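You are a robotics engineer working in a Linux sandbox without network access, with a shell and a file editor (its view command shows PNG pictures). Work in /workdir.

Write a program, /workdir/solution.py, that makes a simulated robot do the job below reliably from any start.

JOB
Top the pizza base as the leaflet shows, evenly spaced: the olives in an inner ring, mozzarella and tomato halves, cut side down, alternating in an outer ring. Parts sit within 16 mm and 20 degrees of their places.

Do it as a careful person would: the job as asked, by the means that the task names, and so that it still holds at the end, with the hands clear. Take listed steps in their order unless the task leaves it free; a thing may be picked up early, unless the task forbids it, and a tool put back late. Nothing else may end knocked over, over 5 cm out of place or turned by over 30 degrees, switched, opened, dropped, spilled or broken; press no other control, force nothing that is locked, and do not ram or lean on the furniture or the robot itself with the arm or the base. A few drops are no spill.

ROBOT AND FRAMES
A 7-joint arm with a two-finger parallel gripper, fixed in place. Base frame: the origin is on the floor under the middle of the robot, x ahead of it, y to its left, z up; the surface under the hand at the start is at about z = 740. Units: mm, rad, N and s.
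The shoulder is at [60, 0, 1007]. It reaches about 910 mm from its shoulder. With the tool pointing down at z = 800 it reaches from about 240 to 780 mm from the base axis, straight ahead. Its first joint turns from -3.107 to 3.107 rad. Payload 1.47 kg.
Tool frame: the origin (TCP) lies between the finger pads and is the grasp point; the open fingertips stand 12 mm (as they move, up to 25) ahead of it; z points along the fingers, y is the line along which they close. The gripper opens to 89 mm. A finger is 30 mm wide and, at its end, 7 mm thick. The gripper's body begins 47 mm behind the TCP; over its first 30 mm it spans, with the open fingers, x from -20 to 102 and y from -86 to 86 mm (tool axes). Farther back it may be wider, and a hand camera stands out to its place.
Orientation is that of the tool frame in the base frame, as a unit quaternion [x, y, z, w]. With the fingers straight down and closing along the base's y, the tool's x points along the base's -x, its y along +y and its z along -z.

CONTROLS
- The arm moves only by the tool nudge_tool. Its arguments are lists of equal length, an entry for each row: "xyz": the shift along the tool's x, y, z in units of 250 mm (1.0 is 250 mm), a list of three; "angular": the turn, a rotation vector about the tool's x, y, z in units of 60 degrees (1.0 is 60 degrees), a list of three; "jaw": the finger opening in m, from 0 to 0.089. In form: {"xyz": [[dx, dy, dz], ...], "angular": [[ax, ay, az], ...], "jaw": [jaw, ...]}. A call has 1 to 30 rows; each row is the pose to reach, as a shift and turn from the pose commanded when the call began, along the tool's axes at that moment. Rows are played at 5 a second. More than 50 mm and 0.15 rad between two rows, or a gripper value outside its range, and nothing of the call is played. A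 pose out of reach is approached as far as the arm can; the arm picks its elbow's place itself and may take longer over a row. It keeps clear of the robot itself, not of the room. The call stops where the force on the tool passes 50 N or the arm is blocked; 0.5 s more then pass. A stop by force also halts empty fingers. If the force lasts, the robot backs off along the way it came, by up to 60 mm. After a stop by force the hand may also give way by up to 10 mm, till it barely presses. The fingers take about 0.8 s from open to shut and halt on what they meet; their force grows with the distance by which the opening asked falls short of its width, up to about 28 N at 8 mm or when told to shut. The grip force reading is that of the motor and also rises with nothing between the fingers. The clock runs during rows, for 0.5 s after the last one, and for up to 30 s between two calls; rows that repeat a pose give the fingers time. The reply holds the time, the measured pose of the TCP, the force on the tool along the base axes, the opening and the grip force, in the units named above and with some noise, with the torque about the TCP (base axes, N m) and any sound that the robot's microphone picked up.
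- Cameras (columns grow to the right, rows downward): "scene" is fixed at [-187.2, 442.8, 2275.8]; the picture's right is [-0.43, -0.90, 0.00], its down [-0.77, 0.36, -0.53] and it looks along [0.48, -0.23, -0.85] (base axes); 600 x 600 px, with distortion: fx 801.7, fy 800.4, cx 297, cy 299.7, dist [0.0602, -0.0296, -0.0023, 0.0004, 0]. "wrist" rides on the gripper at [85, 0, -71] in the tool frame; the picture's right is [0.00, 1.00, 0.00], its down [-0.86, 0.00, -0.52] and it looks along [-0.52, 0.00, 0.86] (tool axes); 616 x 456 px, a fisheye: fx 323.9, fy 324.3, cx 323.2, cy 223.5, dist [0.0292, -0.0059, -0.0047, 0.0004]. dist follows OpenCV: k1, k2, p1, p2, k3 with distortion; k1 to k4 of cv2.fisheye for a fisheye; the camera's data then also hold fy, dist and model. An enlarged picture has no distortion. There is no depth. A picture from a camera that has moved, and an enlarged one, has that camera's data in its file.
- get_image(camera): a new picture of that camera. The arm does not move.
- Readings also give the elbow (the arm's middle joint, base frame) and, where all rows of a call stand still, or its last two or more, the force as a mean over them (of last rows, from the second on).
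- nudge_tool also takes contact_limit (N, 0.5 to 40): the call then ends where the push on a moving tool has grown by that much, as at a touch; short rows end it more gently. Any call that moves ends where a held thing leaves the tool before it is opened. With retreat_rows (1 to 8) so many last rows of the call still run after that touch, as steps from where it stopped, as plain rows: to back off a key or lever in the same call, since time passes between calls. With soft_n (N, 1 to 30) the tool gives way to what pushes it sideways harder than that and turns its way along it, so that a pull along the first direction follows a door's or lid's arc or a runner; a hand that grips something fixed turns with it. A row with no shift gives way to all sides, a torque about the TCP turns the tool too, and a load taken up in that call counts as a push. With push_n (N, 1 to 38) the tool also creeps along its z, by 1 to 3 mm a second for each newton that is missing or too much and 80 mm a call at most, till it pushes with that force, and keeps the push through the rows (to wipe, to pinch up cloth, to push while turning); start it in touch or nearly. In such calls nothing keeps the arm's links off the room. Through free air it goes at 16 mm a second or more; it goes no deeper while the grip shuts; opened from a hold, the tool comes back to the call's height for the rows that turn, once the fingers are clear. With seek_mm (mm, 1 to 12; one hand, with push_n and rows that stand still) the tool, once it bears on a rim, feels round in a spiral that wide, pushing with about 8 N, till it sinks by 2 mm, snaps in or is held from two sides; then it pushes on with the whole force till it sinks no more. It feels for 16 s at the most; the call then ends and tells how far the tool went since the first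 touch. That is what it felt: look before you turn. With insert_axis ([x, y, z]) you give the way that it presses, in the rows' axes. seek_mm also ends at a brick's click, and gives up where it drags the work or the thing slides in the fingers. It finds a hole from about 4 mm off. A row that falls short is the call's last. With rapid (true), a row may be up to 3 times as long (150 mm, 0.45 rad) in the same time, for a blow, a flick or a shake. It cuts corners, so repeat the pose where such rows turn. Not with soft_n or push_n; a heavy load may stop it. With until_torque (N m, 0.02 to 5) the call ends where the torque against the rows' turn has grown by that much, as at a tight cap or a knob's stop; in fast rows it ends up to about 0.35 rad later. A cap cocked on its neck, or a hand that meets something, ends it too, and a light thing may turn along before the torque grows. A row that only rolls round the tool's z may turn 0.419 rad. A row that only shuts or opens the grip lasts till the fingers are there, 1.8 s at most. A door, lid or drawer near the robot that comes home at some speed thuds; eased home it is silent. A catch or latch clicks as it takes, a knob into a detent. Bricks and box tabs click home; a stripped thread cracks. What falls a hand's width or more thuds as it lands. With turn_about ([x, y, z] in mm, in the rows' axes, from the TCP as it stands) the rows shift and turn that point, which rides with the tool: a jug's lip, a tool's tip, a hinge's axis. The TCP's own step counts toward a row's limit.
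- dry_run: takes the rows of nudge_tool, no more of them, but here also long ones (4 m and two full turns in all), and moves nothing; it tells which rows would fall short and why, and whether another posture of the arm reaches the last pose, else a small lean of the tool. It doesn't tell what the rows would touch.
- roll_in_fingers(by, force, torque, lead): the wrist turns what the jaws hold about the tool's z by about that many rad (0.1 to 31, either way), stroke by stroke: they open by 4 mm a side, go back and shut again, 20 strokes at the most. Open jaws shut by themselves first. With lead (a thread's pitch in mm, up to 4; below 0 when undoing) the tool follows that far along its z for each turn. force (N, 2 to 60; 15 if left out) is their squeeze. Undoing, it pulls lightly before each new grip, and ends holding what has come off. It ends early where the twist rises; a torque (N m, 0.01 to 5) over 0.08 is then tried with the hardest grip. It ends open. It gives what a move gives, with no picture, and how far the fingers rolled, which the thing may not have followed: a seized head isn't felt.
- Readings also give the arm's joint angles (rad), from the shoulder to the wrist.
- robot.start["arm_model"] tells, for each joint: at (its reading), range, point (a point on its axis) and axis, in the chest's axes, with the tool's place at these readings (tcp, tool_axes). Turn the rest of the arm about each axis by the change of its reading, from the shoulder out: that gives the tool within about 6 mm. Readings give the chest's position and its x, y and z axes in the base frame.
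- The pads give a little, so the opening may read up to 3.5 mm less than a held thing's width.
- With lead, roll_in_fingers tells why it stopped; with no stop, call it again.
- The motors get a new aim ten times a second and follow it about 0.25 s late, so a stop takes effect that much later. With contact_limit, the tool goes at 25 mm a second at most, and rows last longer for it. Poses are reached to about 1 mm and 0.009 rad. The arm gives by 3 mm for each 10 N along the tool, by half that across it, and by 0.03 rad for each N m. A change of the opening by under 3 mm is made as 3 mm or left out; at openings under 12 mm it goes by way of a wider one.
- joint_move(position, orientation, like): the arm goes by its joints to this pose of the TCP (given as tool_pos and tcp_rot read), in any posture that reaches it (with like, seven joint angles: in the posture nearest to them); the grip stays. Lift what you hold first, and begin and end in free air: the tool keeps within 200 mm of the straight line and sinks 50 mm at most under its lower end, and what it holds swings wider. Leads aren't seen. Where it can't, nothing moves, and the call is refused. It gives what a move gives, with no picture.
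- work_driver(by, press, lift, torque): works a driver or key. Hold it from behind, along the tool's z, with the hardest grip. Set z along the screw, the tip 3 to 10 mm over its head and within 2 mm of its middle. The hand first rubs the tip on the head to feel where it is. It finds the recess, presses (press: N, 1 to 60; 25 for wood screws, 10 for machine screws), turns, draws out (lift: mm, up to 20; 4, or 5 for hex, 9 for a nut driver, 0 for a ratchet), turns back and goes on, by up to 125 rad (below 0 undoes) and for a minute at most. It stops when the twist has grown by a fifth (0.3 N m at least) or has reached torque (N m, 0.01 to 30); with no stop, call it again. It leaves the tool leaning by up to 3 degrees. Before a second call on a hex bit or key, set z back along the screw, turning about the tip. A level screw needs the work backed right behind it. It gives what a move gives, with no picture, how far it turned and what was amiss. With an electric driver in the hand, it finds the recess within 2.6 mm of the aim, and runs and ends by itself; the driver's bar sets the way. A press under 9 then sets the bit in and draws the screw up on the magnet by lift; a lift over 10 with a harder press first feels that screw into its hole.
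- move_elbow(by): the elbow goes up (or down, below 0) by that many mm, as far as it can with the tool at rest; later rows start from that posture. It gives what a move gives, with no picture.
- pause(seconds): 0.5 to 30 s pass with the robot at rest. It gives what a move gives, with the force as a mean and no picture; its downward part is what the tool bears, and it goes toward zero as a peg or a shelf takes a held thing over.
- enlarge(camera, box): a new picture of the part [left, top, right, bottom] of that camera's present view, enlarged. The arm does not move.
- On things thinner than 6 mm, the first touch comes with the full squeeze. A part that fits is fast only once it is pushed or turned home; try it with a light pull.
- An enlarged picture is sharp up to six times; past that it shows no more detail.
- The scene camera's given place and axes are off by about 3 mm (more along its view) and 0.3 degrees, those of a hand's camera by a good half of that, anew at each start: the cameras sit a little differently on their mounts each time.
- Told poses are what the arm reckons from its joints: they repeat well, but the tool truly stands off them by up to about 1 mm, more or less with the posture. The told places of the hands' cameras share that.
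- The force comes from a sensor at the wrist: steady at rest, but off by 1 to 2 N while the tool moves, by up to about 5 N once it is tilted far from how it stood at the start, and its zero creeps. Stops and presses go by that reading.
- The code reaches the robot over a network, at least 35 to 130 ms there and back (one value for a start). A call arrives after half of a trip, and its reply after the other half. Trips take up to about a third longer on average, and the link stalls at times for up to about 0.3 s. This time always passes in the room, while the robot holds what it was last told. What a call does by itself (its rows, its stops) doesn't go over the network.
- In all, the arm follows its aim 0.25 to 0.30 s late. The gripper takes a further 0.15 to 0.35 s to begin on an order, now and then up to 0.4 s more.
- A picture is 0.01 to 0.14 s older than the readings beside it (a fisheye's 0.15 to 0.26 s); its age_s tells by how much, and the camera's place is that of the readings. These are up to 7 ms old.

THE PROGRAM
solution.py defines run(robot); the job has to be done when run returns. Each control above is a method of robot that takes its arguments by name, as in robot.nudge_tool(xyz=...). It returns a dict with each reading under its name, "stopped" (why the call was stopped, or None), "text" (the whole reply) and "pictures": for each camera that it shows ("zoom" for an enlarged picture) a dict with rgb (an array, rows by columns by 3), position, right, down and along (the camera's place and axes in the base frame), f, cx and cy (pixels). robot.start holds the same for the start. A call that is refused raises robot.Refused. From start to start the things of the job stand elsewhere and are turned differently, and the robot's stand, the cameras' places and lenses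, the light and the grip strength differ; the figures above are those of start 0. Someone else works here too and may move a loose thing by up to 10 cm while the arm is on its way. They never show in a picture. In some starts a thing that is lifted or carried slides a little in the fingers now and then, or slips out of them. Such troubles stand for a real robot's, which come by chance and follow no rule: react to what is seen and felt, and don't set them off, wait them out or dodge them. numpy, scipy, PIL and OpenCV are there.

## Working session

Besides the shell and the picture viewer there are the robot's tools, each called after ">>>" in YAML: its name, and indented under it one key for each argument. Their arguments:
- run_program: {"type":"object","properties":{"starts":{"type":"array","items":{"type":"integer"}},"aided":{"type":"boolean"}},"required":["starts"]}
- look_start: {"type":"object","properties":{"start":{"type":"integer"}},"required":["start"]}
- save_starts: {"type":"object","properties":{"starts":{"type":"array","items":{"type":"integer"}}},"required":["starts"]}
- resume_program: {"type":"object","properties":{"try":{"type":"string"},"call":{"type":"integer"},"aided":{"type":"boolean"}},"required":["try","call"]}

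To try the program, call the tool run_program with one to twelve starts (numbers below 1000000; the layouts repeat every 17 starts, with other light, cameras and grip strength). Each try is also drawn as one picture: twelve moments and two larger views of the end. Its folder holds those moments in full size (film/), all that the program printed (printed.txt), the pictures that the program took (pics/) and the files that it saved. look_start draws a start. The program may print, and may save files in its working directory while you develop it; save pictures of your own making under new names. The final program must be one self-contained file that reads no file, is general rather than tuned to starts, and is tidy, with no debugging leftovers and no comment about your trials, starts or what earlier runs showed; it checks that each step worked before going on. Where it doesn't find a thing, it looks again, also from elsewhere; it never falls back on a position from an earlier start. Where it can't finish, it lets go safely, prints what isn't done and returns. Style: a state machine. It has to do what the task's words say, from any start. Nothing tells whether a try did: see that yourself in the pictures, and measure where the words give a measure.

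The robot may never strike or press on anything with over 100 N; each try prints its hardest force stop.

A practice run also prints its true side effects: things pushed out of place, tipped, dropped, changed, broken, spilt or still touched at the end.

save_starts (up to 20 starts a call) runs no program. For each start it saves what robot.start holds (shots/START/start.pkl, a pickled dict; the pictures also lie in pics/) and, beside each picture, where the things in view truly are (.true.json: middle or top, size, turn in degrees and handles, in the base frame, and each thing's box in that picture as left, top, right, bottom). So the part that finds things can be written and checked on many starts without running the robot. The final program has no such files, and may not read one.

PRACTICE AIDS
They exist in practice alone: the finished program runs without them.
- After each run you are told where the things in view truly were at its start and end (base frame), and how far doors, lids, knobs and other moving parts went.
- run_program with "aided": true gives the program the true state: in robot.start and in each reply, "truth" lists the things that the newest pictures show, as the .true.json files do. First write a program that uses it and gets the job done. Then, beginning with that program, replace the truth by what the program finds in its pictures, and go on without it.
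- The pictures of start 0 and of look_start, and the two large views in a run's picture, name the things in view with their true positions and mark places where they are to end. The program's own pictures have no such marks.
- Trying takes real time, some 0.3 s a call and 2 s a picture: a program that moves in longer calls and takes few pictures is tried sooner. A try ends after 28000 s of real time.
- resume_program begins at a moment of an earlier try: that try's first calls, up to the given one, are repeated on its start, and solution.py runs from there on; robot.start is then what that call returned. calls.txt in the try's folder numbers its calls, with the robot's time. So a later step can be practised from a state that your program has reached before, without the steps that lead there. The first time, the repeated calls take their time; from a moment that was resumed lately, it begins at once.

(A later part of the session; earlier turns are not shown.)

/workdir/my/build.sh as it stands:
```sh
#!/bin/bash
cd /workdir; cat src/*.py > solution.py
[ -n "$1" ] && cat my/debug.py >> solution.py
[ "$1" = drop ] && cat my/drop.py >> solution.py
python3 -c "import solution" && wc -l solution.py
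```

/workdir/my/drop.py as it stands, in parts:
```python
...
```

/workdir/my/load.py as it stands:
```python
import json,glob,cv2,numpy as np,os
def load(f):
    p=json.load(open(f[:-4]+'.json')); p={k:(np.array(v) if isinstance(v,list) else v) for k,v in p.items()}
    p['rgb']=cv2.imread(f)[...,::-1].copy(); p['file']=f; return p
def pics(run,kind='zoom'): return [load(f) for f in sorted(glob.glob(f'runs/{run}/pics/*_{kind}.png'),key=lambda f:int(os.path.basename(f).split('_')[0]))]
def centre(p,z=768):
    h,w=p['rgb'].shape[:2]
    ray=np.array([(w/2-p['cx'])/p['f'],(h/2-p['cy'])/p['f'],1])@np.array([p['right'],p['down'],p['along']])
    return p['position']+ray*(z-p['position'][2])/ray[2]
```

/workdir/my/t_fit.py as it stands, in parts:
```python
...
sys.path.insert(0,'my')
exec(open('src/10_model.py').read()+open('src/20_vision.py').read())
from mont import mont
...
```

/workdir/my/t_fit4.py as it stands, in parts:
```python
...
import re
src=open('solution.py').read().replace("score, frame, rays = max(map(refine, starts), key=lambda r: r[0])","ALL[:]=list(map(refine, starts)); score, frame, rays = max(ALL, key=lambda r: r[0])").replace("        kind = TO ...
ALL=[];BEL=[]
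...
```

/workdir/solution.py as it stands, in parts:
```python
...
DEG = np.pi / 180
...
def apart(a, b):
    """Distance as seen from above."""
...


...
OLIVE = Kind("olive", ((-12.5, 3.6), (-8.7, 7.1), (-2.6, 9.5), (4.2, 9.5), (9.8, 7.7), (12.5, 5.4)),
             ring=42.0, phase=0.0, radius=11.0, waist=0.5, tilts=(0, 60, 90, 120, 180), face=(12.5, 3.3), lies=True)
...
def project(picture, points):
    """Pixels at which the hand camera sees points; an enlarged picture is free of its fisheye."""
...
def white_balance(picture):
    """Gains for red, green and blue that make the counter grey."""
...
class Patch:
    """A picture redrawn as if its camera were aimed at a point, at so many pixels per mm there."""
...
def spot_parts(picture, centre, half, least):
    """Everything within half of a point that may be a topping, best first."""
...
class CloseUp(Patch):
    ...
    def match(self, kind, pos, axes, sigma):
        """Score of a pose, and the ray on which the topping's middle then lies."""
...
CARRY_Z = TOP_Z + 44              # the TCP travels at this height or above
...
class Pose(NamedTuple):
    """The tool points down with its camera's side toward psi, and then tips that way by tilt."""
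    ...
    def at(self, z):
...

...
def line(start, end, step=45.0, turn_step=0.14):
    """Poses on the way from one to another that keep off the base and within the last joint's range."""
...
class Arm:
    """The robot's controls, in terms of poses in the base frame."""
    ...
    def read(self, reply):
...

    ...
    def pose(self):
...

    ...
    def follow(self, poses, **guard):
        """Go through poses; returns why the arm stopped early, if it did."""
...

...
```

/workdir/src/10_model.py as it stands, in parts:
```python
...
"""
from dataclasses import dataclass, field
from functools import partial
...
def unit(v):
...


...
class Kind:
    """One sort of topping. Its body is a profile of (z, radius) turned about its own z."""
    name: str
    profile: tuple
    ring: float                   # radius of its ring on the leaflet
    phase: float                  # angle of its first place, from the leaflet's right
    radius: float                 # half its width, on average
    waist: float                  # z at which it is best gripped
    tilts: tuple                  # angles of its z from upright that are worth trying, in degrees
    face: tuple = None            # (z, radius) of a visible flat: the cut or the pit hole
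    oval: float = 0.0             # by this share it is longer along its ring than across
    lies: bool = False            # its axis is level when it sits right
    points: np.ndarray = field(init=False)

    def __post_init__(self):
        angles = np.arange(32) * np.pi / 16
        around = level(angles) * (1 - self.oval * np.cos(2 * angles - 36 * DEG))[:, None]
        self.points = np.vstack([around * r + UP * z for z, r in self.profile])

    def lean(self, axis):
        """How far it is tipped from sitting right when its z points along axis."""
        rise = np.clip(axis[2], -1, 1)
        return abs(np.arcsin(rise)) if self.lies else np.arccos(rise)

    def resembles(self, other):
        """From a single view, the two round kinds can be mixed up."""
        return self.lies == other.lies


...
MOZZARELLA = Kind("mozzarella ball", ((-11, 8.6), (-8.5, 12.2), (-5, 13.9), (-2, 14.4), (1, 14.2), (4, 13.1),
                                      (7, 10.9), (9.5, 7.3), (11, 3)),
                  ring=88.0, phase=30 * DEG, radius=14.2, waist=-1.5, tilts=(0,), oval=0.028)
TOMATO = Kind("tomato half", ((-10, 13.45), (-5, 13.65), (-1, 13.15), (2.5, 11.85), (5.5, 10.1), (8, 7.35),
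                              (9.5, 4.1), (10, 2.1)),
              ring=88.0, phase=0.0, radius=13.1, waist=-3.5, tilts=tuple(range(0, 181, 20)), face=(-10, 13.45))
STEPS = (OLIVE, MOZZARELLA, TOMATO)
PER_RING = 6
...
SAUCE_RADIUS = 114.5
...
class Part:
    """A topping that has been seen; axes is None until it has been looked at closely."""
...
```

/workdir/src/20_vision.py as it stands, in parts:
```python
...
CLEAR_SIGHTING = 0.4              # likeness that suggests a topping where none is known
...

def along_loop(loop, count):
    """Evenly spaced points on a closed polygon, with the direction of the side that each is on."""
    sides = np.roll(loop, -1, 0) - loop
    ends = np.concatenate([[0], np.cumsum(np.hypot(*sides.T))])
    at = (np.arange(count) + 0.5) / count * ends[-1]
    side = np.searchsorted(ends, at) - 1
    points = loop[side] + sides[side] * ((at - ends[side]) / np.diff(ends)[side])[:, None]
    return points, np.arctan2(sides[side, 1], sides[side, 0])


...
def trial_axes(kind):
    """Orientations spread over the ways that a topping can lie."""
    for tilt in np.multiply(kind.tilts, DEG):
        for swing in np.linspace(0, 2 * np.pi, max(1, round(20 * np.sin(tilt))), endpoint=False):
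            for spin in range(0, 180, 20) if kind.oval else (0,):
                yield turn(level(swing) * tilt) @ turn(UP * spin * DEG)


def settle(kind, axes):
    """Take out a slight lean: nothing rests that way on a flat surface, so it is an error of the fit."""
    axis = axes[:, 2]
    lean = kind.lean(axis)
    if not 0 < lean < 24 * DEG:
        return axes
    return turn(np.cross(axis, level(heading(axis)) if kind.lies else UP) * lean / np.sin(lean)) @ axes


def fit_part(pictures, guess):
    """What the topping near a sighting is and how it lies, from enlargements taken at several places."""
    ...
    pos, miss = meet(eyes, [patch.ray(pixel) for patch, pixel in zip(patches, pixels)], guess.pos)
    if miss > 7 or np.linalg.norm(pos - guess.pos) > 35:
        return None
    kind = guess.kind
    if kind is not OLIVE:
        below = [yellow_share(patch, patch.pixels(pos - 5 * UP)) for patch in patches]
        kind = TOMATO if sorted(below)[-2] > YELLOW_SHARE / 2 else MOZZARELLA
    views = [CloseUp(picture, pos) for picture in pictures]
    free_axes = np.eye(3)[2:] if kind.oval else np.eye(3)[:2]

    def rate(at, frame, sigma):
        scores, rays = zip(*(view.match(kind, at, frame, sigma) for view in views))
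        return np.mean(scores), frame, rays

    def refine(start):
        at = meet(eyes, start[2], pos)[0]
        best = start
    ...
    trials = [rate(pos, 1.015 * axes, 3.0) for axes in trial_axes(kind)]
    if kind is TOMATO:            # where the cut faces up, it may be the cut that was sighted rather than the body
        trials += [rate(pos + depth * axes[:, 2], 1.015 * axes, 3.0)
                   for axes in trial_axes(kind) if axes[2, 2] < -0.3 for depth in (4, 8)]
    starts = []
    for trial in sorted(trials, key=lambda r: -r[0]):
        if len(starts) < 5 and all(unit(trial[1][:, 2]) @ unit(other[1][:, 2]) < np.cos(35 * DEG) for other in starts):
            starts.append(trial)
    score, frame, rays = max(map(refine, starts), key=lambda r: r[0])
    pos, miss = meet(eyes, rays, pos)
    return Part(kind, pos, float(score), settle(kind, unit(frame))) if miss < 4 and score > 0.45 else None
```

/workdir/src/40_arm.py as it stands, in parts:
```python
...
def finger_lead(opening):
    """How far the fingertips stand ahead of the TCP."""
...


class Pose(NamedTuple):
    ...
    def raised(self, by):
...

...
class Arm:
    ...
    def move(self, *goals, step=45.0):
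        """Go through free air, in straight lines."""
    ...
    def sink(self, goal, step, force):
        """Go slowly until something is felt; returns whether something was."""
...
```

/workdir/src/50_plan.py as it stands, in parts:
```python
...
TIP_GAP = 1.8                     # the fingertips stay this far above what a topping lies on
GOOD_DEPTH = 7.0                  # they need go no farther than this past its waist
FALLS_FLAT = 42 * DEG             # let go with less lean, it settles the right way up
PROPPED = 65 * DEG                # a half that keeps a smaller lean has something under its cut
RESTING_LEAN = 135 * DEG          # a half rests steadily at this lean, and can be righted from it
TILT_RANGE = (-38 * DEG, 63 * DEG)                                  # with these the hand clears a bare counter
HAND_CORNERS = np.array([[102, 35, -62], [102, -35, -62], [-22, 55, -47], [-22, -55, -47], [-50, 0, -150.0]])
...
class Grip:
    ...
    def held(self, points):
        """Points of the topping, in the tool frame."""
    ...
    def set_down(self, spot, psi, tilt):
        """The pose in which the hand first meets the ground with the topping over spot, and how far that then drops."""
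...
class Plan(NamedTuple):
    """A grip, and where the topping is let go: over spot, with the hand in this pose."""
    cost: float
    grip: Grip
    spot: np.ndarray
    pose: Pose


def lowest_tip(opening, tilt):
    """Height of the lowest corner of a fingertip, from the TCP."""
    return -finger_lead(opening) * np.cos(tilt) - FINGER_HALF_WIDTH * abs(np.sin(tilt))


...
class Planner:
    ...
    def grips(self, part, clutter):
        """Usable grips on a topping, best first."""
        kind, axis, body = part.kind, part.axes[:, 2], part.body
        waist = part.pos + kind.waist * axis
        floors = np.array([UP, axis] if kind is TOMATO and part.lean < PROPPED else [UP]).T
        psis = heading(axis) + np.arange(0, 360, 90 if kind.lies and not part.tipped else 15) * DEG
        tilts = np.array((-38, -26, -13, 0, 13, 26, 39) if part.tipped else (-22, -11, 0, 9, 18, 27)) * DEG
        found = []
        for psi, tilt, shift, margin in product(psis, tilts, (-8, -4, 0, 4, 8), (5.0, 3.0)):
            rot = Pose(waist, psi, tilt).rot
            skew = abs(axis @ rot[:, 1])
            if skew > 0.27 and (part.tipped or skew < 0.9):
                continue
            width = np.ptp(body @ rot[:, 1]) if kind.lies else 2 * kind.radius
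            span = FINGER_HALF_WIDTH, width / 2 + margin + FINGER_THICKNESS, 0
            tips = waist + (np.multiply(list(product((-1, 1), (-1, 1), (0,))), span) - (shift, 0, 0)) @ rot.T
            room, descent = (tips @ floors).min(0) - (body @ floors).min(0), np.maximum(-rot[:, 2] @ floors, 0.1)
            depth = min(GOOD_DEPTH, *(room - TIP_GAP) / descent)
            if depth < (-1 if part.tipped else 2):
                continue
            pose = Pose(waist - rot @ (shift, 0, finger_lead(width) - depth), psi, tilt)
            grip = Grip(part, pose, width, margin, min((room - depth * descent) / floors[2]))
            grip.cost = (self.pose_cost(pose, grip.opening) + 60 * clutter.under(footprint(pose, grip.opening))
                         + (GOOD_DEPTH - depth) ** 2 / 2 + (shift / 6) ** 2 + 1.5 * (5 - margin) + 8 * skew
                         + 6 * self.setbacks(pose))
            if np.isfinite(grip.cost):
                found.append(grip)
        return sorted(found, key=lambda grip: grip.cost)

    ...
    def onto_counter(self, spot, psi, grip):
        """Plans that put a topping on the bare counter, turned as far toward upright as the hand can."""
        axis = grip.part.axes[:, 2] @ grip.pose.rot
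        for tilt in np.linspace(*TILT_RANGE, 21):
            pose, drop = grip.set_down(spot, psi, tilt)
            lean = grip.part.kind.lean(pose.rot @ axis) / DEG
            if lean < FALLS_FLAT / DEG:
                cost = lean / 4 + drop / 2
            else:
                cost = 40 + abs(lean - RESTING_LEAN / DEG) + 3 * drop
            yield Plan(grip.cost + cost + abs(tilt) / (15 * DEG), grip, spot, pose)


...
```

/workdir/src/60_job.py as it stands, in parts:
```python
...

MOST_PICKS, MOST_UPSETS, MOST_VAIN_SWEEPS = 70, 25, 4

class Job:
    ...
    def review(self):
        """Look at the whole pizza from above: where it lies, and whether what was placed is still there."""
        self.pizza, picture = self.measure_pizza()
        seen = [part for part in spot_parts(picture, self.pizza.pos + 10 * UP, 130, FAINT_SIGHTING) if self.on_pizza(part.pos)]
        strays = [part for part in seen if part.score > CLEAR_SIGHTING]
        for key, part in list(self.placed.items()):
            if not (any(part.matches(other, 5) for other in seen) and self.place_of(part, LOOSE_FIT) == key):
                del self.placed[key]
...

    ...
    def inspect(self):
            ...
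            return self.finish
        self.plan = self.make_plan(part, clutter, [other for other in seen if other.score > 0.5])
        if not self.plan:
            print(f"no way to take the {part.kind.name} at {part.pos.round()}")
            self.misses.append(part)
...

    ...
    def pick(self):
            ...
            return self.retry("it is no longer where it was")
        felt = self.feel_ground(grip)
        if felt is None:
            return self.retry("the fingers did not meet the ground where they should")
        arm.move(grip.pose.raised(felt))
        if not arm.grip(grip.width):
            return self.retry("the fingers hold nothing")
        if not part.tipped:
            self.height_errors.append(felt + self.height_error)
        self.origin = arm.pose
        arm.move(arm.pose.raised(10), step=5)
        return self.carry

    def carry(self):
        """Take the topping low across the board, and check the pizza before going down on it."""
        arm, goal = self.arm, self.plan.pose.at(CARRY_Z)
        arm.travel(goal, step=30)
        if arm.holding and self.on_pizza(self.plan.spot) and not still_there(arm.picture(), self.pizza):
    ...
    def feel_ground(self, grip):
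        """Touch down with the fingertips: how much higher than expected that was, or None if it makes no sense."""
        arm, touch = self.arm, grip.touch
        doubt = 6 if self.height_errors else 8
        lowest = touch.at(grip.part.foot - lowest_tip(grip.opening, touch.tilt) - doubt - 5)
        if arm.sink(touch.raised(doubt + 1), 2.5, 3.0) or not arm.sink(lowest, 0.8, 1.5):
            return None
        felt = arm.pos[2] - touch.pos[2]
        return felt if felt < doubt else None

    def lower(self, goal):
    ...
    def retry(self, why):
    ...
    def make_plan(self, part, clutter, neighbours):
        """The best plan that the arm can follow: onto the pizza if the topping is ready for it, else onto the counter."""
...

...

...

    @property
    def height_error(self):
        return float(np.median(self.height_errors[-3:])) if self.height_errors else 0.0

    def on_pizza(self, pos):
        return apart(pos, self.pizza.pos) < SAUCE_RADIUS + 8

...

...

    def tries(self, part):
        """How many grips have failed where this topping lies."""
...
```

View /workdir/my/m0.png

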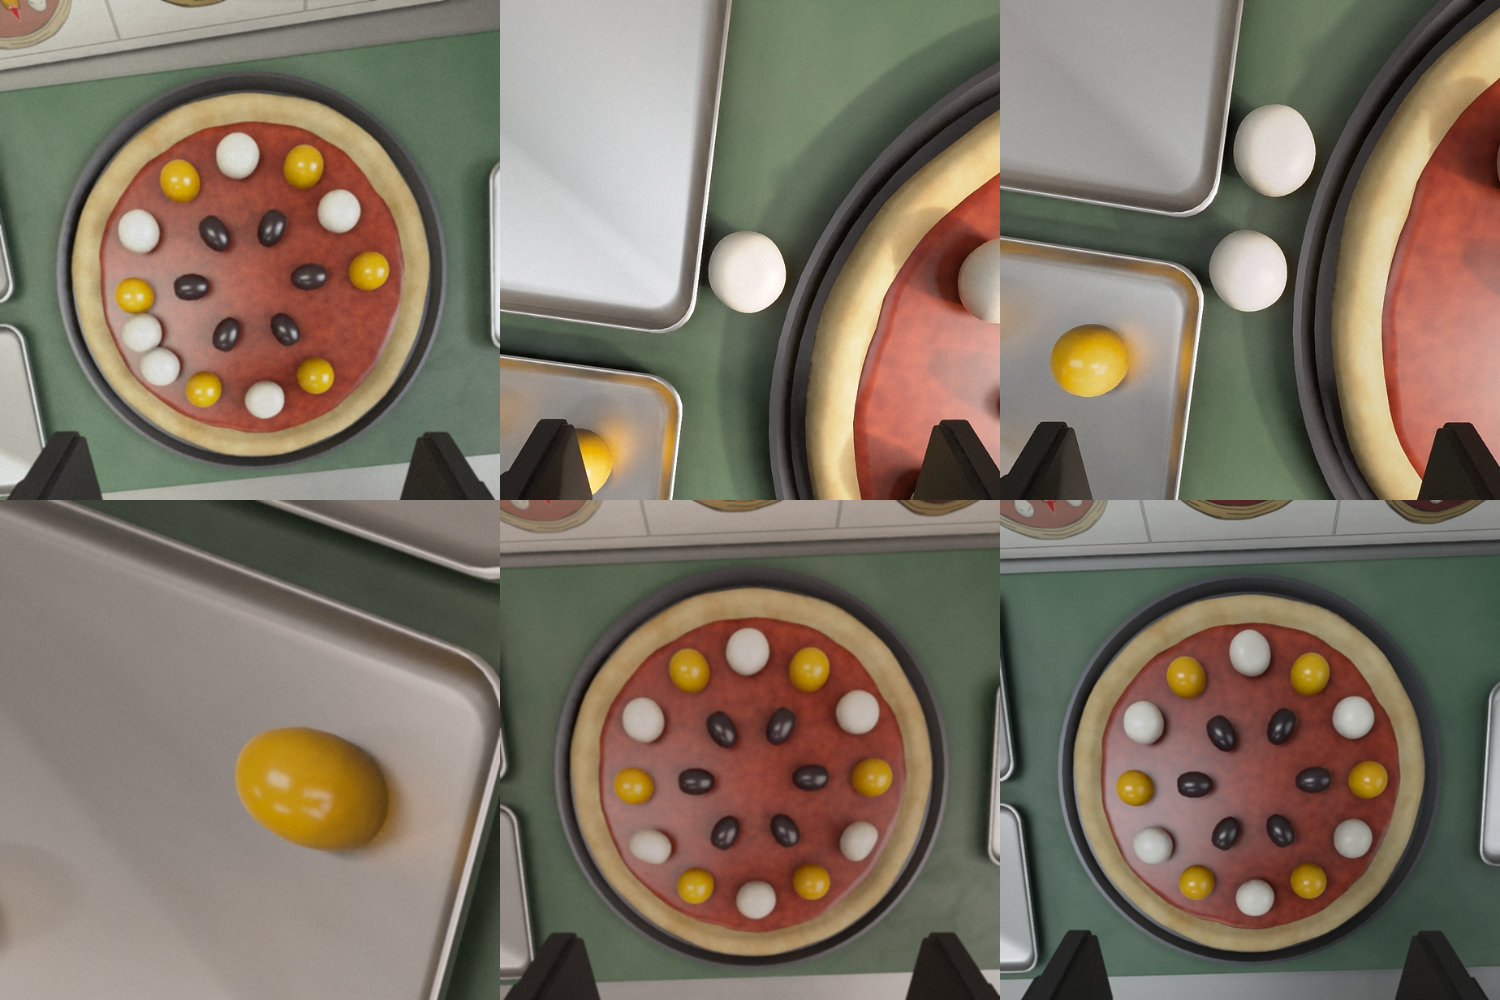

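```bash
cd /workdir; cp solution.py my/last_drop.py; cat src/*.py > solution.py; cat >> solution.py <<'E'

def run(robot):
    arm = Arm(robot); arm.jaw = 23.0
    goal = Pose(np.array([367., 26., CARRY_Z]), 90 * DEG, -33 * DEG)
    poses = line(arm.pose, arm.pose.at(CARRY_Z), 30); poses += line(poses[-1], goal, 30)
    for p in poses:
        st = arm.follow([p])
        print(arm.pos.round(), round(arm.pose.tilt / DEG), arm.gap, arm.squeeze, (st or '')[:40])
    robot.get_image(camera='wrist')
E
cat > my/t_116.py <<'E'
import sys,glob; sys.path[:0]=['.','my']
from solution import *
from load import *
run='022_start116'; g=white_balance(pics(run,'wrist')[0])
fs=sorted(glob.glob(f'runs/{run}/pics/*_zoom.png'),key=lambda f:int(os.path.basename(f).split('_')[0]))
n=0
for f in fs:
    p=json.load(open(f[:-4]+'.json'))
    if np.hypot(p['position'][0]-643,p['position'][1]+68)<12 and abs(p['position'][2]-1075)<10:
        p=load(f); p['rgb']=p['rgb']*g
        s=spot_parts(p,np.array([658,-70,775.]),130,0.18)
        print(f[-13:],[(q.kind.name[0],int(q.pos[0]),int(q.pos[1]),int(q.score*100)) for q in s if q.kind is not OLIVE and apart(q.pos,(658,-70))<122 and apart(q.pos,(615,0))<50]); n+=1
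        if n>8: break
E
python3 my/t_116.py; grep -E "DROP|fit mozz|^[a-z]|\[inspect.*mozz" runs/022_start116/printed.txt | cut -c1-120 | head -24
```

```text
/031_zoom.png [('m', 611, 42, 25), ('m', 568, 12, 22)]
/117_zoom.png []
/270_zoom.png []
/345_zoom.png [('m', 615, 7, 49), ('m', 647, 17, 39), ('m', 613, 42, 26)]
/419_zoom.png [('m', 615, 7, 43), ('m', 648, 17, 38), ('m', 612, 42, 26)]
/493_zoom.png [('m', 615, 7, 45), ('m', 647, 16, 37), ('m', 611, 42, 26)]
/587_zoom.png [('m', 615, 7, 44), ('m', 648, 17, 38), ('m', 612, 42, 26), ('m', 576, 20, 22)]
/647_zoom.png [('m', 616, 8, 44), ('m', 649, 17, 37), ('m', 613, 43, 26)]
/706_zoom.png [('m', 615, 8, 45), ('m', 647, 17, 37), ('m', 611, 42, 26)]
DROP olive [ 665. -241.  832.]
carry: test drop
[inspect] #233 t=360 real=421 mozzarella ball [764. 270. 768.]
    fit mozzarella ball [762.9 269.9 771.7] sc 0.69 lean 0 yaw 114 foot 760.7 err [1.9 0.9 2.7] tilt 0 yaw 111.0
[inspect] #254 t=397 real=462 mozzarella ball [615.   7. 775.]
    fit mozzarella ball [614.8   7.8 777.3] sc 0.79 lean 0 yaw 126 foot 766.3 err [1.8 0.8 1.3] tilt 0 yaw 117.0
[inspect] #260 t=403 real=470 mozzarella ball [764. 150. 768.]
    fit mozzarella ball [763.3 151.4 771.9] sc 0.67 lean 0 yaw 62 foot 760.9 err [2.3 1.4 2.9] tilt 0 yaw -115.0
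DROP mozzarella ball [590. -47. 832.]
carry: test drop
[inspect] #303 t=474 real=553 mozzarella ball [708. 271. 768.]
    fit mozzarella ball [707.1 271.1 770.4] sc 0.71 lean 0 yaw 90 foot 759.4 err [2.1 1.1 1.4] tilt 0 yaw -90.0
[inspect] #324 t=513 real=597 mozzarella ball [702.   6. 775.]
    fit mozzarella ball [703.5   6.6 778.6] sc 0.79 lean 0 yaw 63 foot 767.6 err [2.5 0.6 2.6] tilt 0 yaw -118.0
[inspect] #330 t=519 real=605 mozzarella ball [709. 151. 768.]
    fit mozzarella ball [707.1 151.7 771.1] sc 0.69 lean 0 yaw 37 foot 760.1 err [2.1 0.7 2.1] tilt 0 yaw 44.0
DROP mozzarella ball [647.  53. 831.]
carry: test drop
[inspect] #373 t=586 real=684 mozzarella ball [768. 211. 768.]
    fit mozzarella ball [766.7 209.4 770.9] sc 0.66 lean 0 yaw 0 foot 759.9 err [1.7 1.4 1.9] tilt 0 yaw 178.0
[inspect] #394 t=623 real=722 mozzarella ball [746. -70. 775.]
    fit mozzarella ball [746.3 -69.8 778.5] sc 0.83 lean 0 yaw -10 foot 767.5 err [2.3 0.2 2.5] tilt 0 yaw 178.0
[inspect] #400 t=630 real=730 mozzarella ball [704. 213. 768.]
    fit mozzarella ball [703.1 212.8 771.1] sc 0.72 lean 0 yaw 154 foot 760.1 err [2.1 0.8 2.1] tilt 0 yaw -23.0
```

>>> resume_program:
  try: "021_start121"
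  call: 579
  aided: true

```text
start 121: the program crashed; ended at 924 s after 13 calls; force stops 0; side effects: none; picture: runs/023_start121/film.png
truly, at the start (base frame, mm): pizza base middle [605.0, -70.0, 764.0], turned -90.0 degrees; black olive middle [577.0, -289.0, 767.0], turned -90.0 degrees; black olive middle [573.0, -348.0, 767.0], turned -23.0 degrees; black olive middle [577.0, -409.0, 767.0], turned 44.0 degrees; black olive middle [633.0, -291.0, 767.0], turned 111.0 degrees; black olive middle [637.0, -352.0, 767.0], turned 178.0 degrees; black olive middle [634.0, -409.0, 767.0], turned -115.0 degrees; mozzarella ball middle [655.0, 270.0, 769.0], turned -90.0 degrees; mozzarella ball middle [651.0, 212.0, 769.0], turned -23.0 degrees; mozzarella ball middle [655.0, 151.0, 769.0], turned 44.0 degrees; mozzarella ball middle [711.0, 269.0, 769.0], turned 111.0 degrees; mozzarella ball middle [715.0, 208.0, 769.0], turned 178.0 degrees; mozzarella ball middle [711.0, 151.0, 769.0], turned -115.0 degrees; cherry tomato half middle [504.0, 209.0, 768.0], turned 101.0 degrees; cherry tomato half middle [431.0, 229.0, 756.0], turned 24.0 degrees; cherry tomato half middle [411.0, 145.0, 750.0], turned -132.0 degrees
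truly, at the end (base frame, mm): pizza base middle [605.0, -70.0, 764.0], turned -90.0 degrees; black olive middle [607.0, -28.0, 774.0], turned 90.0 degrees; black olive middle [607.0, -111.0, 774.0], turned -90.0 degrees; black olive middle [641.0, -50.0, 774.0], turned 30.0 degrees; black olive middle [571.0, -49.0, 774.0], turned 150.0 degrees; black olive middle [570.0, -91.0, 774.0], turned -149.0 degrees; black olive middle [643.0, -91.0, 774.0], turned -30.0 degrees; mozzarella ball middle [519.0, -70.0, 776.0], turned -177.0 degrees; mozzarella ball middle [650.0, -145.0, 776.0], turned -59.0 degrees; mozzarella ball middle [694.0, -69.0, 776.0], turned 9.0 degrees; mozzarella ball middle [561.0, -146.0, 776.0], turned 60.0 degrees; mozzarella ball middle [562.0, 8.0, 776.0], turned 122.0 degrees; mozzarella ball middle [650.0, 5.0, 776.0], turned -117.0 degrees; cherry tomato half middle [606.0, -157.0, 775.0], turned 71.0 degrees; cherry tomato half middle [530.0, -113.0, 775.0], turned 76.0 degrees; cherry tomato half middle [381.0, 56.0, 751.0], turned -122.0 degrees
[403. 142. 806.] 13 26.0 5.4 
[404. 142. 832.] 13 26.0 5.3 
[400. 131. 832.] 9 26.0 5.5 
[396. 120. 832.] 3 26.0 5.6 
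[394. 106. 832.] -1 26.0 5.8 
[389.  96. 832.] -5 26.0 5.1 
[386.  83. 831.] -10 26.0 5.6 
[381.  73. 832.] -15 26.0 5.5 
[378.  61. 832.] -19 22.4 0.1 
[377.  59. 832.] -20 22.4 0.1 stopped in row 1: the held thing left th
Traceback (most recent call last):
  File "solution.py", line 1271, in run
    st = arm.follow([p])
  File "solution.py", line 686, in follow
    stopped = self.read(self.robot.nudge_tool(**self.rows(poses[first:first + 22]), **guard))
                        ~~~~~~~~~~~~~~~~~~~~~^^^^^^^^^^^^^^^^^^^^^^^^^^^^^^^^^^^^^^^^^^^^^^^
Refused: row 1 steps farther than a row can; nothing moved
```

```bash
cd /workdir; cat src/*.py > solution.py; cat >> solution.py <<'E'

def run(robot):
    arm = Arm(robot); arm.jaw = 23.0
    goal = Pose(np.array([367., 26., CARRY_Z]), 90 * DEG, -33 * DEG)
    poses = line(arm.pose, arm.pose.at(CARRY_Z), 30); poses += line(poses[-1], goal._replace(pos=poses[-1].pos), 30); poses += line(poses[-1], goal, 20)
    for p in poses:
        st = arm.follow([p])
        print(arm.pos.round(), round(arm.pose.tilt / DEG), arm.gap, arm.squeeze, (st or '')[:40])
        if not arm.holding: break
E
```

```text
(no output)
```

>>> resume_program:
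  try: "021_start121"
  call: 579
  aided: true

```text
start 121: the program ran to its end; ended at 932 s after 21 calls; force stops 0; side effects: topping tomato2 is still touched; picture: runs/024_start121/film.png
truly, at the start (base frame, mm): pizza base middle [605.0, -70.0, 764.0], turned -90.0 degrees; black olive middle [577.0, -289.0, 767.0], turned -90.0 degrees; black olive middle [573.0, -348.0, 767.0], turned -23.0 degrees; black olive middle [577.0, -409.0, 767.0], turned 44.0 degrees; black olive middle [633.0, -291.0, 767.0], turned 111.0 degrees; black olive middle [637.0, -352.0, 767.0], turned 178.0 degrees; black olive middle [634.0, -409.0, 767.0], turned -115.0 degrees; mozzarella ball middle [655.0, 270.0, 769.0], turned -90.0 degrees; mozzarella ball middle [651.0, 212.0, 769.0], turned -23.0 degrees; mozzarella ball middle [655.0, 151.0, 769.0], turned 44.0 degrees; mozzarella ball middle [711.0, 269.0, 769.0], turned 111.0 degrees; mozzarella ball middle [715.0, 208.0, 769.0], turned 178.0 degrees; mozzarella ball middle [711.0, 151.0, 769.0], turned -115.0 degrees; cherry tomato half middle [504.0, 209.0, 768.0], turned 101.0 degrees; cherry tomato half middle [431.0, 229.0, 756.0], turned 24.0 degrees; cherry tomato half middle [411.0, 145.0, 750.0], turned -132.0 degrees
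truly, at the end (base frame, mm): pizza base middle [605.0, -70.0, 764.0], turned -90.0 degrees; black olive middle [607.0, -28.0, 774.0], turned 90.0 degrees; black olive middle [607.0, -111.0, 774.0], turned -90.0 degrees; black olive middle [641.0, -50.0, 774.0], turned 30.0 degrees; black olive middle [571.0, -49.0, 774.0], turned 150.0 degrees; black olive middle [570.0, -91.0, 774.0], turned -149.0 degrees; black olive middle [643.0, -91.0, 774.0], turned -30.0 degrees; mozzarella ball middle [519.0, -70.0, 776.0], turned -177.0 degrees; mozzarella ball middle [650.0, -145.0, 776.0], turned -59.0 degrees; mozzarella ball middle [694.0, -69.0, 776.0], turned 9.0 degrees; mozzarella ball middle [561.0, -146.0, 776.0], turned 60.0 degrees; mozzarella ball middle [562.0, 8.0, 776.0], turned 122.0 degrees; mozzarella ball middle [650.0, 5.0, 776.0], turned -117.0 degrees; cherry tomato half middle [606.0, -157.0, 775.0], turned 71.0 degrees; cherry tomato half middle [530.0, -113.0, 775.0], turned 76.0 degrees; cherry tomato half middle [368.0, 16.0, 812.0], turned -66.0 degrees
[403. 141. 806.] 13 26.0 5.4 
[405. 142. 833.] 13 26.0 5.3 
[404. 143. 832.] 8 26.0 5.5 
[403. 143. 832.] 4 26.0 5.6 
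[404. 142. 832.] -1 26.0 5.8 
[404. 142. 832.] -6 26.0 5.4 
[404. 142. 832.] -10 26.0 5.7 
[404. 143. 832.] -15 26.0 6.0 
[403. 143. 832.] -19 26.0 5.0 
[405. 141. 832.] -24 26.0 5.1 
[404. 142. 833.] -28 26.0 5.6 
[404. 142. 832.] -33 26.0 5.5 
[399. 126. 832.] -33 26.0 5.1 
[393. 109. 832.] -33 26.0 5.1 
[388.  93. 832.] -33 26.0 5.6 
[382.  76. 832.] -33 26.0 5.7 
[378.  59. 833.] -33 26.0 4.9 
[372.  43. 832.] -33 26.0 5.3 
[367.  26. 831.] -33 26.0 5.4
```

```bash
cd /workdir; my/build.sh >/dev/null; cat > my/t_rev.py <<'E'
import sys,glob,re; sys.path[:0]=['.','my']
from solution import *
from load import *
from multiprocessing import Pool
def one(d):
    run=d.split('/')[1]
    txt=open(d+'/printed.txt').read()
    c=np.array([float(v) for v in re.findall(r'pizza \(array\(\[\s*([-\d.]+)\s*,\s*([-\d.]+)',txt)[-1]]+[775])
    g=white_balance(load(sorted(glob.glob(d+'/pics/*_wrist.png'))[0]))
    fs=sorted(glob.glob(f'runs/{run}/pics/*_zoom.png'),key=lambda f:int(os.path.basename(f).split('_')[0]))
    F=[f for f in fs for p in [json.load(open(f[:-4]+'.json'))] if np.hypot(p['position'][0]-c[0]+15,p['position'][1]-c[1])<8 and abs(p['position'][2]-1075)<5]
    out=run
    for f in (F[0],F[-1]):
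        p=load(f); p['rgb']=p['rgb']*g
        s=[q for q in spot_parts(p,c,130,0.15) if apart(q.pos,c)<122]
        inner=[q for q in s if apart(q.pos,c)<107]
        out+='\n   in '+' '.join(q.kind.name[0]+'%d'%(q.score*100) for q in inner)+' | rim '+' '.join('%d@%d'%(q.score*100,apart(q.pos,c)) for q in s if q not in inner and q.score>0.27)
    return out
if __name__=='__main__':
    for r in Pool(2).map(one,sorted(glob.glob('runs/02[12]_*'))): print(r)
E
python3 my/t_rev.py
```

```text
021_start103
   in  | rim 27@119
   in t81 t81 m79 m77 m76 o74 t73 t72 t71 o71 o68 t67 m65 m64 o61 m51 o50 o50 | rim 
021_start106
   in  | rim 29@120 27@121
   in t83 m81 o79 m79 t79 o78 m78 t78 t78 o78 t77 m72 m67 t61 o61 o56 m55 o50 | rim 30@121 29@120
021_start121
   in  | rim 29@121
   in t84 t77 m76 m75 t74 o72 m72 t70 m70 t69 m62 t61 o59 o59 o58 m54 o50 o47 o15 | rim 30@121 29@121
021_start128
   in  | rim 
   in t82 m79 t76 m76 m75 t73 t73 m71 o71 t69 o69 o67 m62 o59 t58 m57 o54 o47 | rim 
022_start110
   in  | rim 28@121
   in t83 o81 m79 m78 t78 o77 t76 t75 t73 m71 o70 t68 m68 o64 m61 o52 o49 m36 | rim 
022_start112
   in  | rim 27@120
   in t87 t81 m79 m76 t75 m69 t69 o67 m66 t65 m65 o63 o61 t61 o61 o56 o52 m37 | rim 28@120
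022_start113
   in  | rim 28@117 28@119
   in t87 t86 t86 o85 t82 m79 t76 m76 m76 m75 t75 o68 o68 o64 o63 m57 o56 m45 | rim 27@118
022_start114
   in  | rim 30@118 27@118
   in t83 o78 m77 t76 t76 m75 m75 t75 m73 t71 t71 o65 m62 o60 o58 o50 o49 m46 | rim 28@118 27@118
022_start116
   in  | rim 32@120 31@120 28@120
   in m80 t77 m77 t76 t75 o74 t72 m72 t66 t64 m61 o57 o55 o55 o50 o45 m36 m26 | rim 33@121 31@120 30@121 27@121
022_start117
   in  | rim 
   in m76 m72 m72 m69 o66 o64 o64 m63 m59 o51 o46 o45 | rim 28@121
```

```bash
cd /workdir; cat > my/mk_fits.py <<'E'
import sys,glob,re,pickle; sys.path[:0]=['.','my']
from solution import *
from load import *
out=[]
for d in sorted(glob.glob('runs/02[12]_*')):
    g=white_balance(load(sorted(glob.glob(d+'/pics/*_wrist.png'))[0]))
    fs=sorted(glob.glob(d+'/pics/*_zoom.png'),key=lambda f:int(os.path.basename(f).split('_')[0]))
    J=[{k:(np.array(v) if isinstance(v,list) else v) for k,v in json.load(open(f[:-4]+'.json')).items()} for f in fs]
    from PIL import Image
    def miss(i,pos):
        w,h=Image.open(fs[i]).size; u=project(J[i],pos)
        return np.hypot(u[0]/w-0.5,u[1]/h-0.5)
    i=0
    for l in open(d+'/printed.txt'):
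        m=re.match(r'\s+fit (\w+).*?\[(.*?)\] sc ([\d.]+).*?(?:err \[(.*?)\] tilt (\S+) yaw (\S+))?\s*$',l)
        if not m: continue
        pos=np.array(m[2].split(),float)
        for k in range(i,len(fs)-2):
            if miss(k+1,pos)<0.3 and miss(k+2,pos)<0.3 and miss(k,pos)<0.45 and 150<np.linalg.norm(J[k+1]['position']-J[k+2]['position'])<260 and J[k+1]['position'][2]<980 and J[k+2]['position'][2]<980:
                i=k+3
                if m[4]: out.append(dict(run=d,kind=m[1],pos=pos,true=pos-np.array(m[4].split(),float),tilt=float(m[5]),yaw=float(m[6]),files=fs[k:k+3],g=g))
                break
pickle.dump(out,open('my/fits.pkl','wb'))
from collections import Counter
print(Counter((o['kind'],o['tilt']) for o in out))
E
python3 my/mk_fits.py
cat > my/v_moz.py <<'E'
import sys,pickle; sys.path[:0]=['.','my']
from solution import *
from load import *
D=[o for o in pickle.load(open('my/fits.pkl','rb')) if o['kind']=='mozzarella']
sel=[];seen=set()
for o in D:
    key=(o['run'],round(o['tilt']/20),round(o['true'][0]/10),round(o['true'][1]/10))
    if o['tilt']>5 and key not in seen: seen.add(key); sel.append(o)
sel=sel[:13]+[D[0],D[1],D[40]]
rows=[]
for o in sel:
    r=np.hstack([Patch(dict(p,rgb=p['rgb']*o['g']),o['pos'],20,4).rgb.clip(0,255).astype(np.uint8) for p in map(load,o['files'])]).copy()
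    cv2.putText(r,'%d'%o['tilt'],(3,18),0,0.6,(0,0,255),2); rows.append(r)
while len(rows)%3: rows.append(rows[0]*0)
cv2.imwrite('my/m0.png',np.vstack([np.hstack(rows[i:i+3]) for i in range(0,len(rows),3)])[...,::-1])
E
python3 my/v_moz.py
```

```text
Counter({('mozzarella', 0.0): 150, ('olive', 0.0): 121, ('tomato', 0.0): 75, ('mozzarella', 180.0): 28, ('tomato', 180.0): 15, ('olive', 135.0): 12, ('tomato', 135.0): 6, ('mozzarella', 151.0): 4, ('olive', 180.0): 4, ('tomato', 37.0): 2, ('mozzarella', 114.0): 2, ('tomato', 25.0): 2, ('olive', 90.0): 2, ('olive', 45.0): 2, ('tomato', 42.0): 1, ('tomato', 36.0): 1, ('tomato', 38.0): 1, ('tomato', 110.0): 1, ('mozzarella', 120.0): 1, ('mozzarella', 136.0): 1, ('tomato', 18.0): 1, ('mozzarella', 104.0): 1, ('mozzarella', 40.0): 1})
```

View /workdir/my/m0.png

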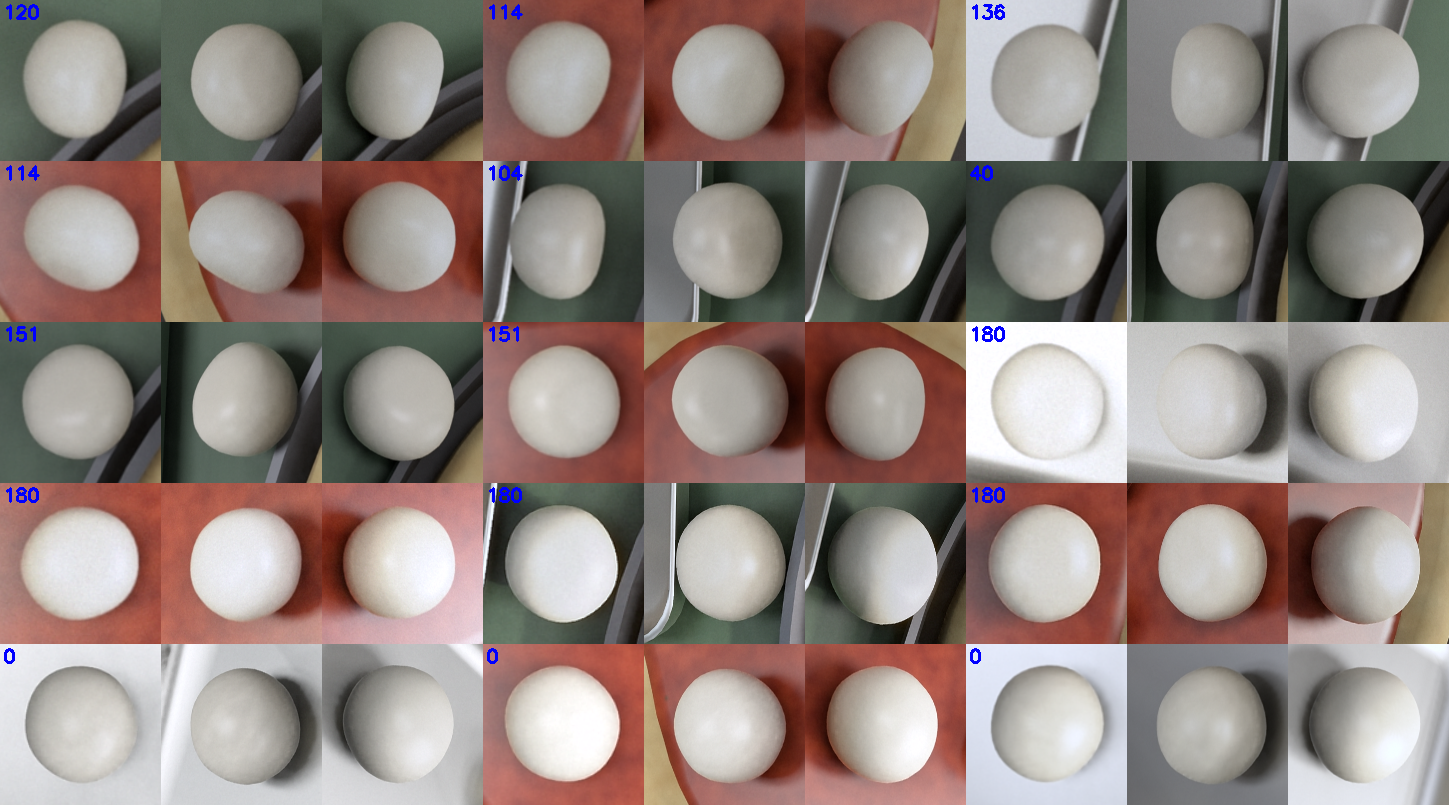

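```bash
cd /workdir; python3 - <<'E'
s=open('src/20_vision.py').read()
s=s.replace('''            for spin in range(0, 180, 20) if kind.oval else (0,):''','''            for spin in range(0, 180, 60 if tilt % np.pi else 20) if kind.oval else (0,):''')
s=s.replace("free_axes = np.eye(3)[2:] if kind.oval else np.eye(3)[:2]","free_axes = np.eye(3)[:3 if kind.oval else 2]")
open('src/20_vision.py','w').write(s)
s=open('src/10_model.py').read()
s=s.replace("waist=-1.5, tilts=(0,), oval","waist=-1.5, tilts=tuple(range(0, 181, 30)), oval")
open('src/10_model.py','w').write(s)
E
my/build.sh; cat > my/t_moz.py <<'E'
import sys,pickle,time,glob; sys.path[:0]=['.','my']
src=open('solution.py').read().replace("score, frame, rays = max(map(refine, starts), key=lambda r: r[0])","ALL[:]=list(map(refine, starts)); score, frame, rays = max(ALL, key=lambda r: r[0])")
ALL=[]
exec(src)
from load import *
from multiprocessing import Pool
D=[o for o in pickle.load(open('my/fits.pkl','rb')) if o['kind']=='mozzarella']
def one(o):
    P=[dict(p,rgb=p['rgb']*o['g']) for p in map(load,o['files'])]; ALL.clear(); t=time.time()
    p=fit_part(P,Part(MOZZARELLA,o['pos']))
    return o['tilt'],round(o['true'][2]),p and p.kind.name[0],sorted([(round(float(r[0]),2),round(np.arccos(unit(r[1])[2,2].clip(-1,1))/DEG)) for r in ALL])[::-1],time.time()-t
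if __name__=='__main__':
    R=Pool(2).map(one,D); pickle.dump(R,open('my/moz_res.pkl','wb'))
    print('time',np.mean([r[-1] for r in R]))
    def best(r,lo,hi): return max([s for s,a in r[3] if lo<=a<=hi],default=0)
    for name,sel in (('up',[r for r in R if r[0]==0]),('down',[r for r in R if r[0]==180])):
        print(name,len(sel),'kinds',set(r[2] for r in sel),'best lean pct',np.percentile([r[3][0][1] for r in sel],[0,25,50,75,90,97,100]))
        print('  up-down',np.percentile([best(r,0,24)-best(r,156,180) for r in sel],[0,3,10,25,50,75,90,100]).round(2))
        print('  flat-side',np.percentile([max(best(r,0,24),best(r,156,180))-best(r,25,155) for r in sel],[0,3,10,25,50,75,90,100]).round(2))
    for r in R:
        if 0<r[0]<180: print(r[:4])
E
python3 my/t_moz.py
```

```text
1264 solution.py
time 0.540838175631584
up 150 kinds {'m'} best lean pct [  0.   3. 176. 178. 180. 180. 180.]
  up-down [-0.01 -0.01 -0.01  0.    0.    0.01  0.02  0.03]
  flat-side [0.04 0.06 0.09 0.11 0.18 0.25 0.81 0.87]
down 28 kinds {'m'} best lean pct [  3.   176.75 178.   180.   180.   180.   180.  ]
  up-down [-0.01 -0.    0.    0.    0.    0.    0.01  0.01]
  flat-side [0.09 0.11 0.12 0.13 0.17 0.76 0.77 0.77]
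(120.0, 768, 'm', [(0.76, 124), (0.72, 130), (0.7, 34), (0.69, 37), (0.69, 35)])
(114.0, 779, 'm', [(0.75, 117), (0.71, 138), (0.66, 42), (0.66, 39), (0.59, 83)])
(136.0, 772, 'm', [(0.74, 139), (0.74, 138), (0.67, 33), (0.66, 34), (0.65, 39)])
(114.0, 779, 'm', [(0.8, 114), (0.78, 112), (0.71, 64), (0.7, 59), (0.62, 81)])
(104.0, 768, 'm', [(0.73, 106), (0.65, 71), (0.65, 70), (0.64, 146), (0.63, 40)])
(40.0, 768, 'm', [(0.79, 44), (0.79, 44), (0.79, 42), (0.76, 154), (0.76, 152)])
(151.0, 766, 'm', [(0.78, 151), (0.78, 148), (0.74, 33), (0.74, 31), (0.74, 31)])
(151.0, 766, 'm', [(0.78, 149), (0.78, 148), (0.73, 30), (0.73, 30), (0.72, 30)])
(151.0, 766, 'm', [(0.78, 154), (0.78, 151), (0.74, 32), (0.74, 31), (0.74, 31)])
(151.0, 777, 'm', [(0.85, 149), (0.85, 149), (0.85, 149), (0.79, 33), (0.79, 28)])
```

```bash
cd /workdir; python3 - <<'E'
def sub(f,a,b):
    s=open(f).read(); assert a in s,(f,a); open(f,'w').write(s.replace(a,b))
M,V,P,J='src/10_model.py','src/20_vision.py','src/50_plan.py','src/60_job.py'
sub(M,'''    tilts: tuple                  # angles of its z from upright that are worth trying, in degrees
''','''    tilts: tuple                  # angles of its z from upright that are worth trying, in degrees
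    fallback: float = 0.0         # a lean at which it rests, for when it can't be righted in one move
''')
sub(M,'''                  ring=88.0, phase=30 * DEG, radius=14.2, waist=-1.5, tilts=tuple(range(0, 181, 30)), oval=0.028)''',
'''                  ring=88.0, phase=30 * DEG, radius=14.2, waist=-1.5, tilts=tuple(range(0, 151, 30)),
                  fallback=180 * DEG, oval=0.028)''')
sub(M,'''waist=-3.5, tilts=tuple(range(0, 181, 20)), face=(-10, 13.45))''','''waist=-3.5, tilts=tuple(range(0, 181, 20)),
              fallback=135 * DEG, face=(-10, 13.45))''')
sub(M,'''    @property
    def foot(self):''','''    @property
    def waist(self):
        return self.pos + self.kind.waist * self.axes[:, 2]

    @property
    def foot(self):''')
sub(V,'''for spin in range(0, 180, 60 if tilt % np.pi else 20)''','''for spin in range(0, 180, 60 if tilt else 20)''')
sub(V,'''    axis = axes[:, 2]
    lean = kind.lean(axis)
    if not 0 < lean < 24 * DEG:''','''    if not kind.face and kind.lean(-axes[:, 2]) < SLIGHT_LEAN:      # without a face, it sits as well on its other end
        axes = axes * (1, -1, -1)
    axis = axes[:, 2]
    lean = kind.lean(axis)
    if not 0 < lean < SLIGHT_LEAN:''')
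sub(V,'''def along_loop(''','''SLIGHT_LEAN = 22 * DEG


def along_loop(''')
sub(P,'''RESTING_LEAN = 135 * DEG          # a half rests steadily at this lean, and can be righted from it
''','')
sub(P,'''GOOD_DEPTH = 7.0                  # they need go no farther than this past its waist
''','''GOOD_DEPTH = 7.0                  # they need go no farther than this past its waist
LEAST_DEPTH = -3.0                # if something stops them, a grip this far short of it still holds
''')
sub(P,"cost = 40 + abs(lean - RESTING_LEAN / DEG) + 3 * drop","cost = 40 + abs(lean - grip.part.kind.fallback / DEG) + 3 * drop")
sub(P,'''        kind, axis, body = part.kind, part.axes[:, 2], part.body
        waist = part.pos + kind.waist * axis
''','''        kind, axis, body, waist = part.kind, part.axes[:, 2], part.body, part.waist
''')
sub(P,'''    @property
    def touch(self):''','''    @property
    def depth(self):
        return finger_lead(self.width) - self.held(self.part.waist)[2]

    @property
    def touch(self):''')
sub(P,'''    spot: np.ndarray
    pose: Pose

''','''    spot: np.ndarray
    pose: Pose

    def gripped_higher(self, by):
        grip = replace(self.grip, pose=self.grip.pose.raised(by))
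        return self._replace(grip=grip, pose=grip.set_down(self.spot, self.pose.psi, self.pose.tilt)[0])

''')
sub(M,"from dataclasses import dataclass, field","from dataclasses import dataclass, field, replace")
sub(J,'''        felt = self.feel_ground(grip)
        if felt is None:
            return self.retry("the fingers did not meet the ground where they should")
        arm.move(grip.pose.raised(felt))
        if not arm.grip(grip.width):
            return self.retry("the fingers hold nothing")
        if not part.tipped:
            self.height_errors.append(felt + self.height_error)
''','''        felt = self.feel_ground(grip)
        if felt is None:
            return self.retry("the fingers met no ground")
        blocked = felt > self.height_doubt                          # by a rim or a neighbour
        if blocked:
            felt -= grip.slack - 1
            self.plan = self.plan.gripped_higher(felt)
            if self.plan.grip.depth < LEAST_DEPTH:
                self.plan = self.plan.gripped_higher(-felt)
                return self.retry("the fingers can't get down beside it")
        arm.move(grip.pose.raised(felt))
        if not arm.grip(grip.width):
            return self.retry("the fingers hold nothing")
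        if not (part.tipped or blocked):
            self.height_errors.append(felt + self.height_error)
''')
sub(J,'''        """Touch down with the fingertips: how much higher than expected that was, or None if it makes no sense."""
        arm, touch = self.arm, grip.touch
        doubt = 6 if self.height_errors else 8
        lowest = touch.at(grip.part.foot - lowest_tip(grip.opening, touch.tilt) - doubt - 5)
        if arm.sink(touch.raised(doubt + 1), 2.5, 3.0) or not arm.sink(lowest, 0.8, 1.5):
            return None
        felt = arm.pos[2] - touch.pos[2]
        return felt if felt < doubt else None
''','''        """Touch down with the fingertips: how much higher than expected that was, or None if they met nothing."""
        arm, touch = self.arm, grip.touch
        lowest = touch.at(grip.part.foot - lowest_tip(grip.opening, touch.tilt) - self.height_doubt - 5)
        if arm.sink(touch.raised(self.height_doubt + 1), 2.5, 3.0) or arm.sink(lowest, 0.8, 1.5):
            return arm.pos[2] - touch.pos[2]
        return None
''')
sub(J,'''    def on_pizza(self, pos):''','''    @property
    def height_doubt(self):
        return 5.0 if self.height_errors else 8.0

    def on_pizza(self, pos):''')
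sub(J,'''        strays = [part for part in seen if part.score > CLEAR_SIGHTING]
''','''        strays = [part for part in seen if part.score > CLEAR_SIGHTING or apart(part.pos, self.pizza.pos) < SAUCE_RADIUS - 6]
''')
sub(J,"MOST_PICKS, MOST_UPSETS, MOST_VAIN_SWEEPS = 70, 25, 4","MOST_PICKS, MOST_TRIES, MOST_UPSETS, MOST_VAIN_SWEEPS = 100, 20, 25, 4")
sub(J,'''        self.plan = self.make_plan(part, clutter, [other for other in seen if other.score > 0.5])
        if not self.plan:
''','''        neighbours = [other for other in seen if other.score > CLEAR_SIGHTING]
        self.plan = self.make_plan(part, clutter, neighbours) if self.tries(part) < MOST_TRIES else None
        if not self.plan:
''')
E
sed -n '/def pick/,/def carry/p' src/60_job.py
```

```text
    def pick(self):
        """Make sure that the topping is still there, feel for the ground beside it, grip it and lift it."""
        arm, grip, part = self.arm, self.plan.grip, self.target
        self.picks += 1
        self.corrections += self.on_pizza(part.pos)
        self.reviewed = False
        arm.jaw = grip.opening
        arm.travel(grip.pose.at(CARRY_Z))
        seen = spot_parts(arm.enlarge(part.pos, 45), part.pos, 20, FAINT_SIGHTING)
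        if self.tries(part) < 2 and not any(part.matches(other, 7) for other in seen):
            return self.retry("it is no longer where it was")
        felt = self.feel_ground(grip)
        if felt is None:
            return self.retry("the fingers met no ground")
        blocked = felt > self.height_doubt                          # by a rim or a neighbour
        if blocked:
            felt -= grip.slack - 1
            self.plan = self.plan.gripped_higher(felt)
            if self.plan.grip.depth < LEAST_DEPTH:
                self.plan = self.plan.gripped_higher(-felt)
                return self.retry("the fingers can't get down beside it")
        arm.move(grip.pose.raised(felt))
        if not arm.grip(grip.width):
            return self.retry("the fingers hold nothing")
        if not (part.tipped or blocked):
            self.height_errors.append(felt + self.height_error)
        self.origin = arm.pose
        arm.move(arm.pose.raised(10), step=5)
        return self.carry

    def carry(self):
```

```bash
cd /workdir; sed -i '/self.plan = self.plan.gripped_higher(-felt)/d' src/60_job.py; my/build.sh drop; cat > my/sum.sh <<'E'
#!/bin/bash
for d in /workdir/runs/$1_*; do f=$d/printed.txt; echo "== $(basename $d) picks $(grep -c '^\[pick' $f) drops $(grep -c DROP $f) maxsq $(grep -oE 'sq [0-9.]+' $f | sort -k2 -n | tail -1)"; grep -vE "^\s+(#|dry)|^\[|^    (errs|plan|fit|pizza|board)|^$|test drop|DROP" $f | cut -c1-90 | sed -E 's/ at \[.*//; s/row [0-9]+//' | sort | uniq -c; done
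E
```

```text
1358 solution.py
```

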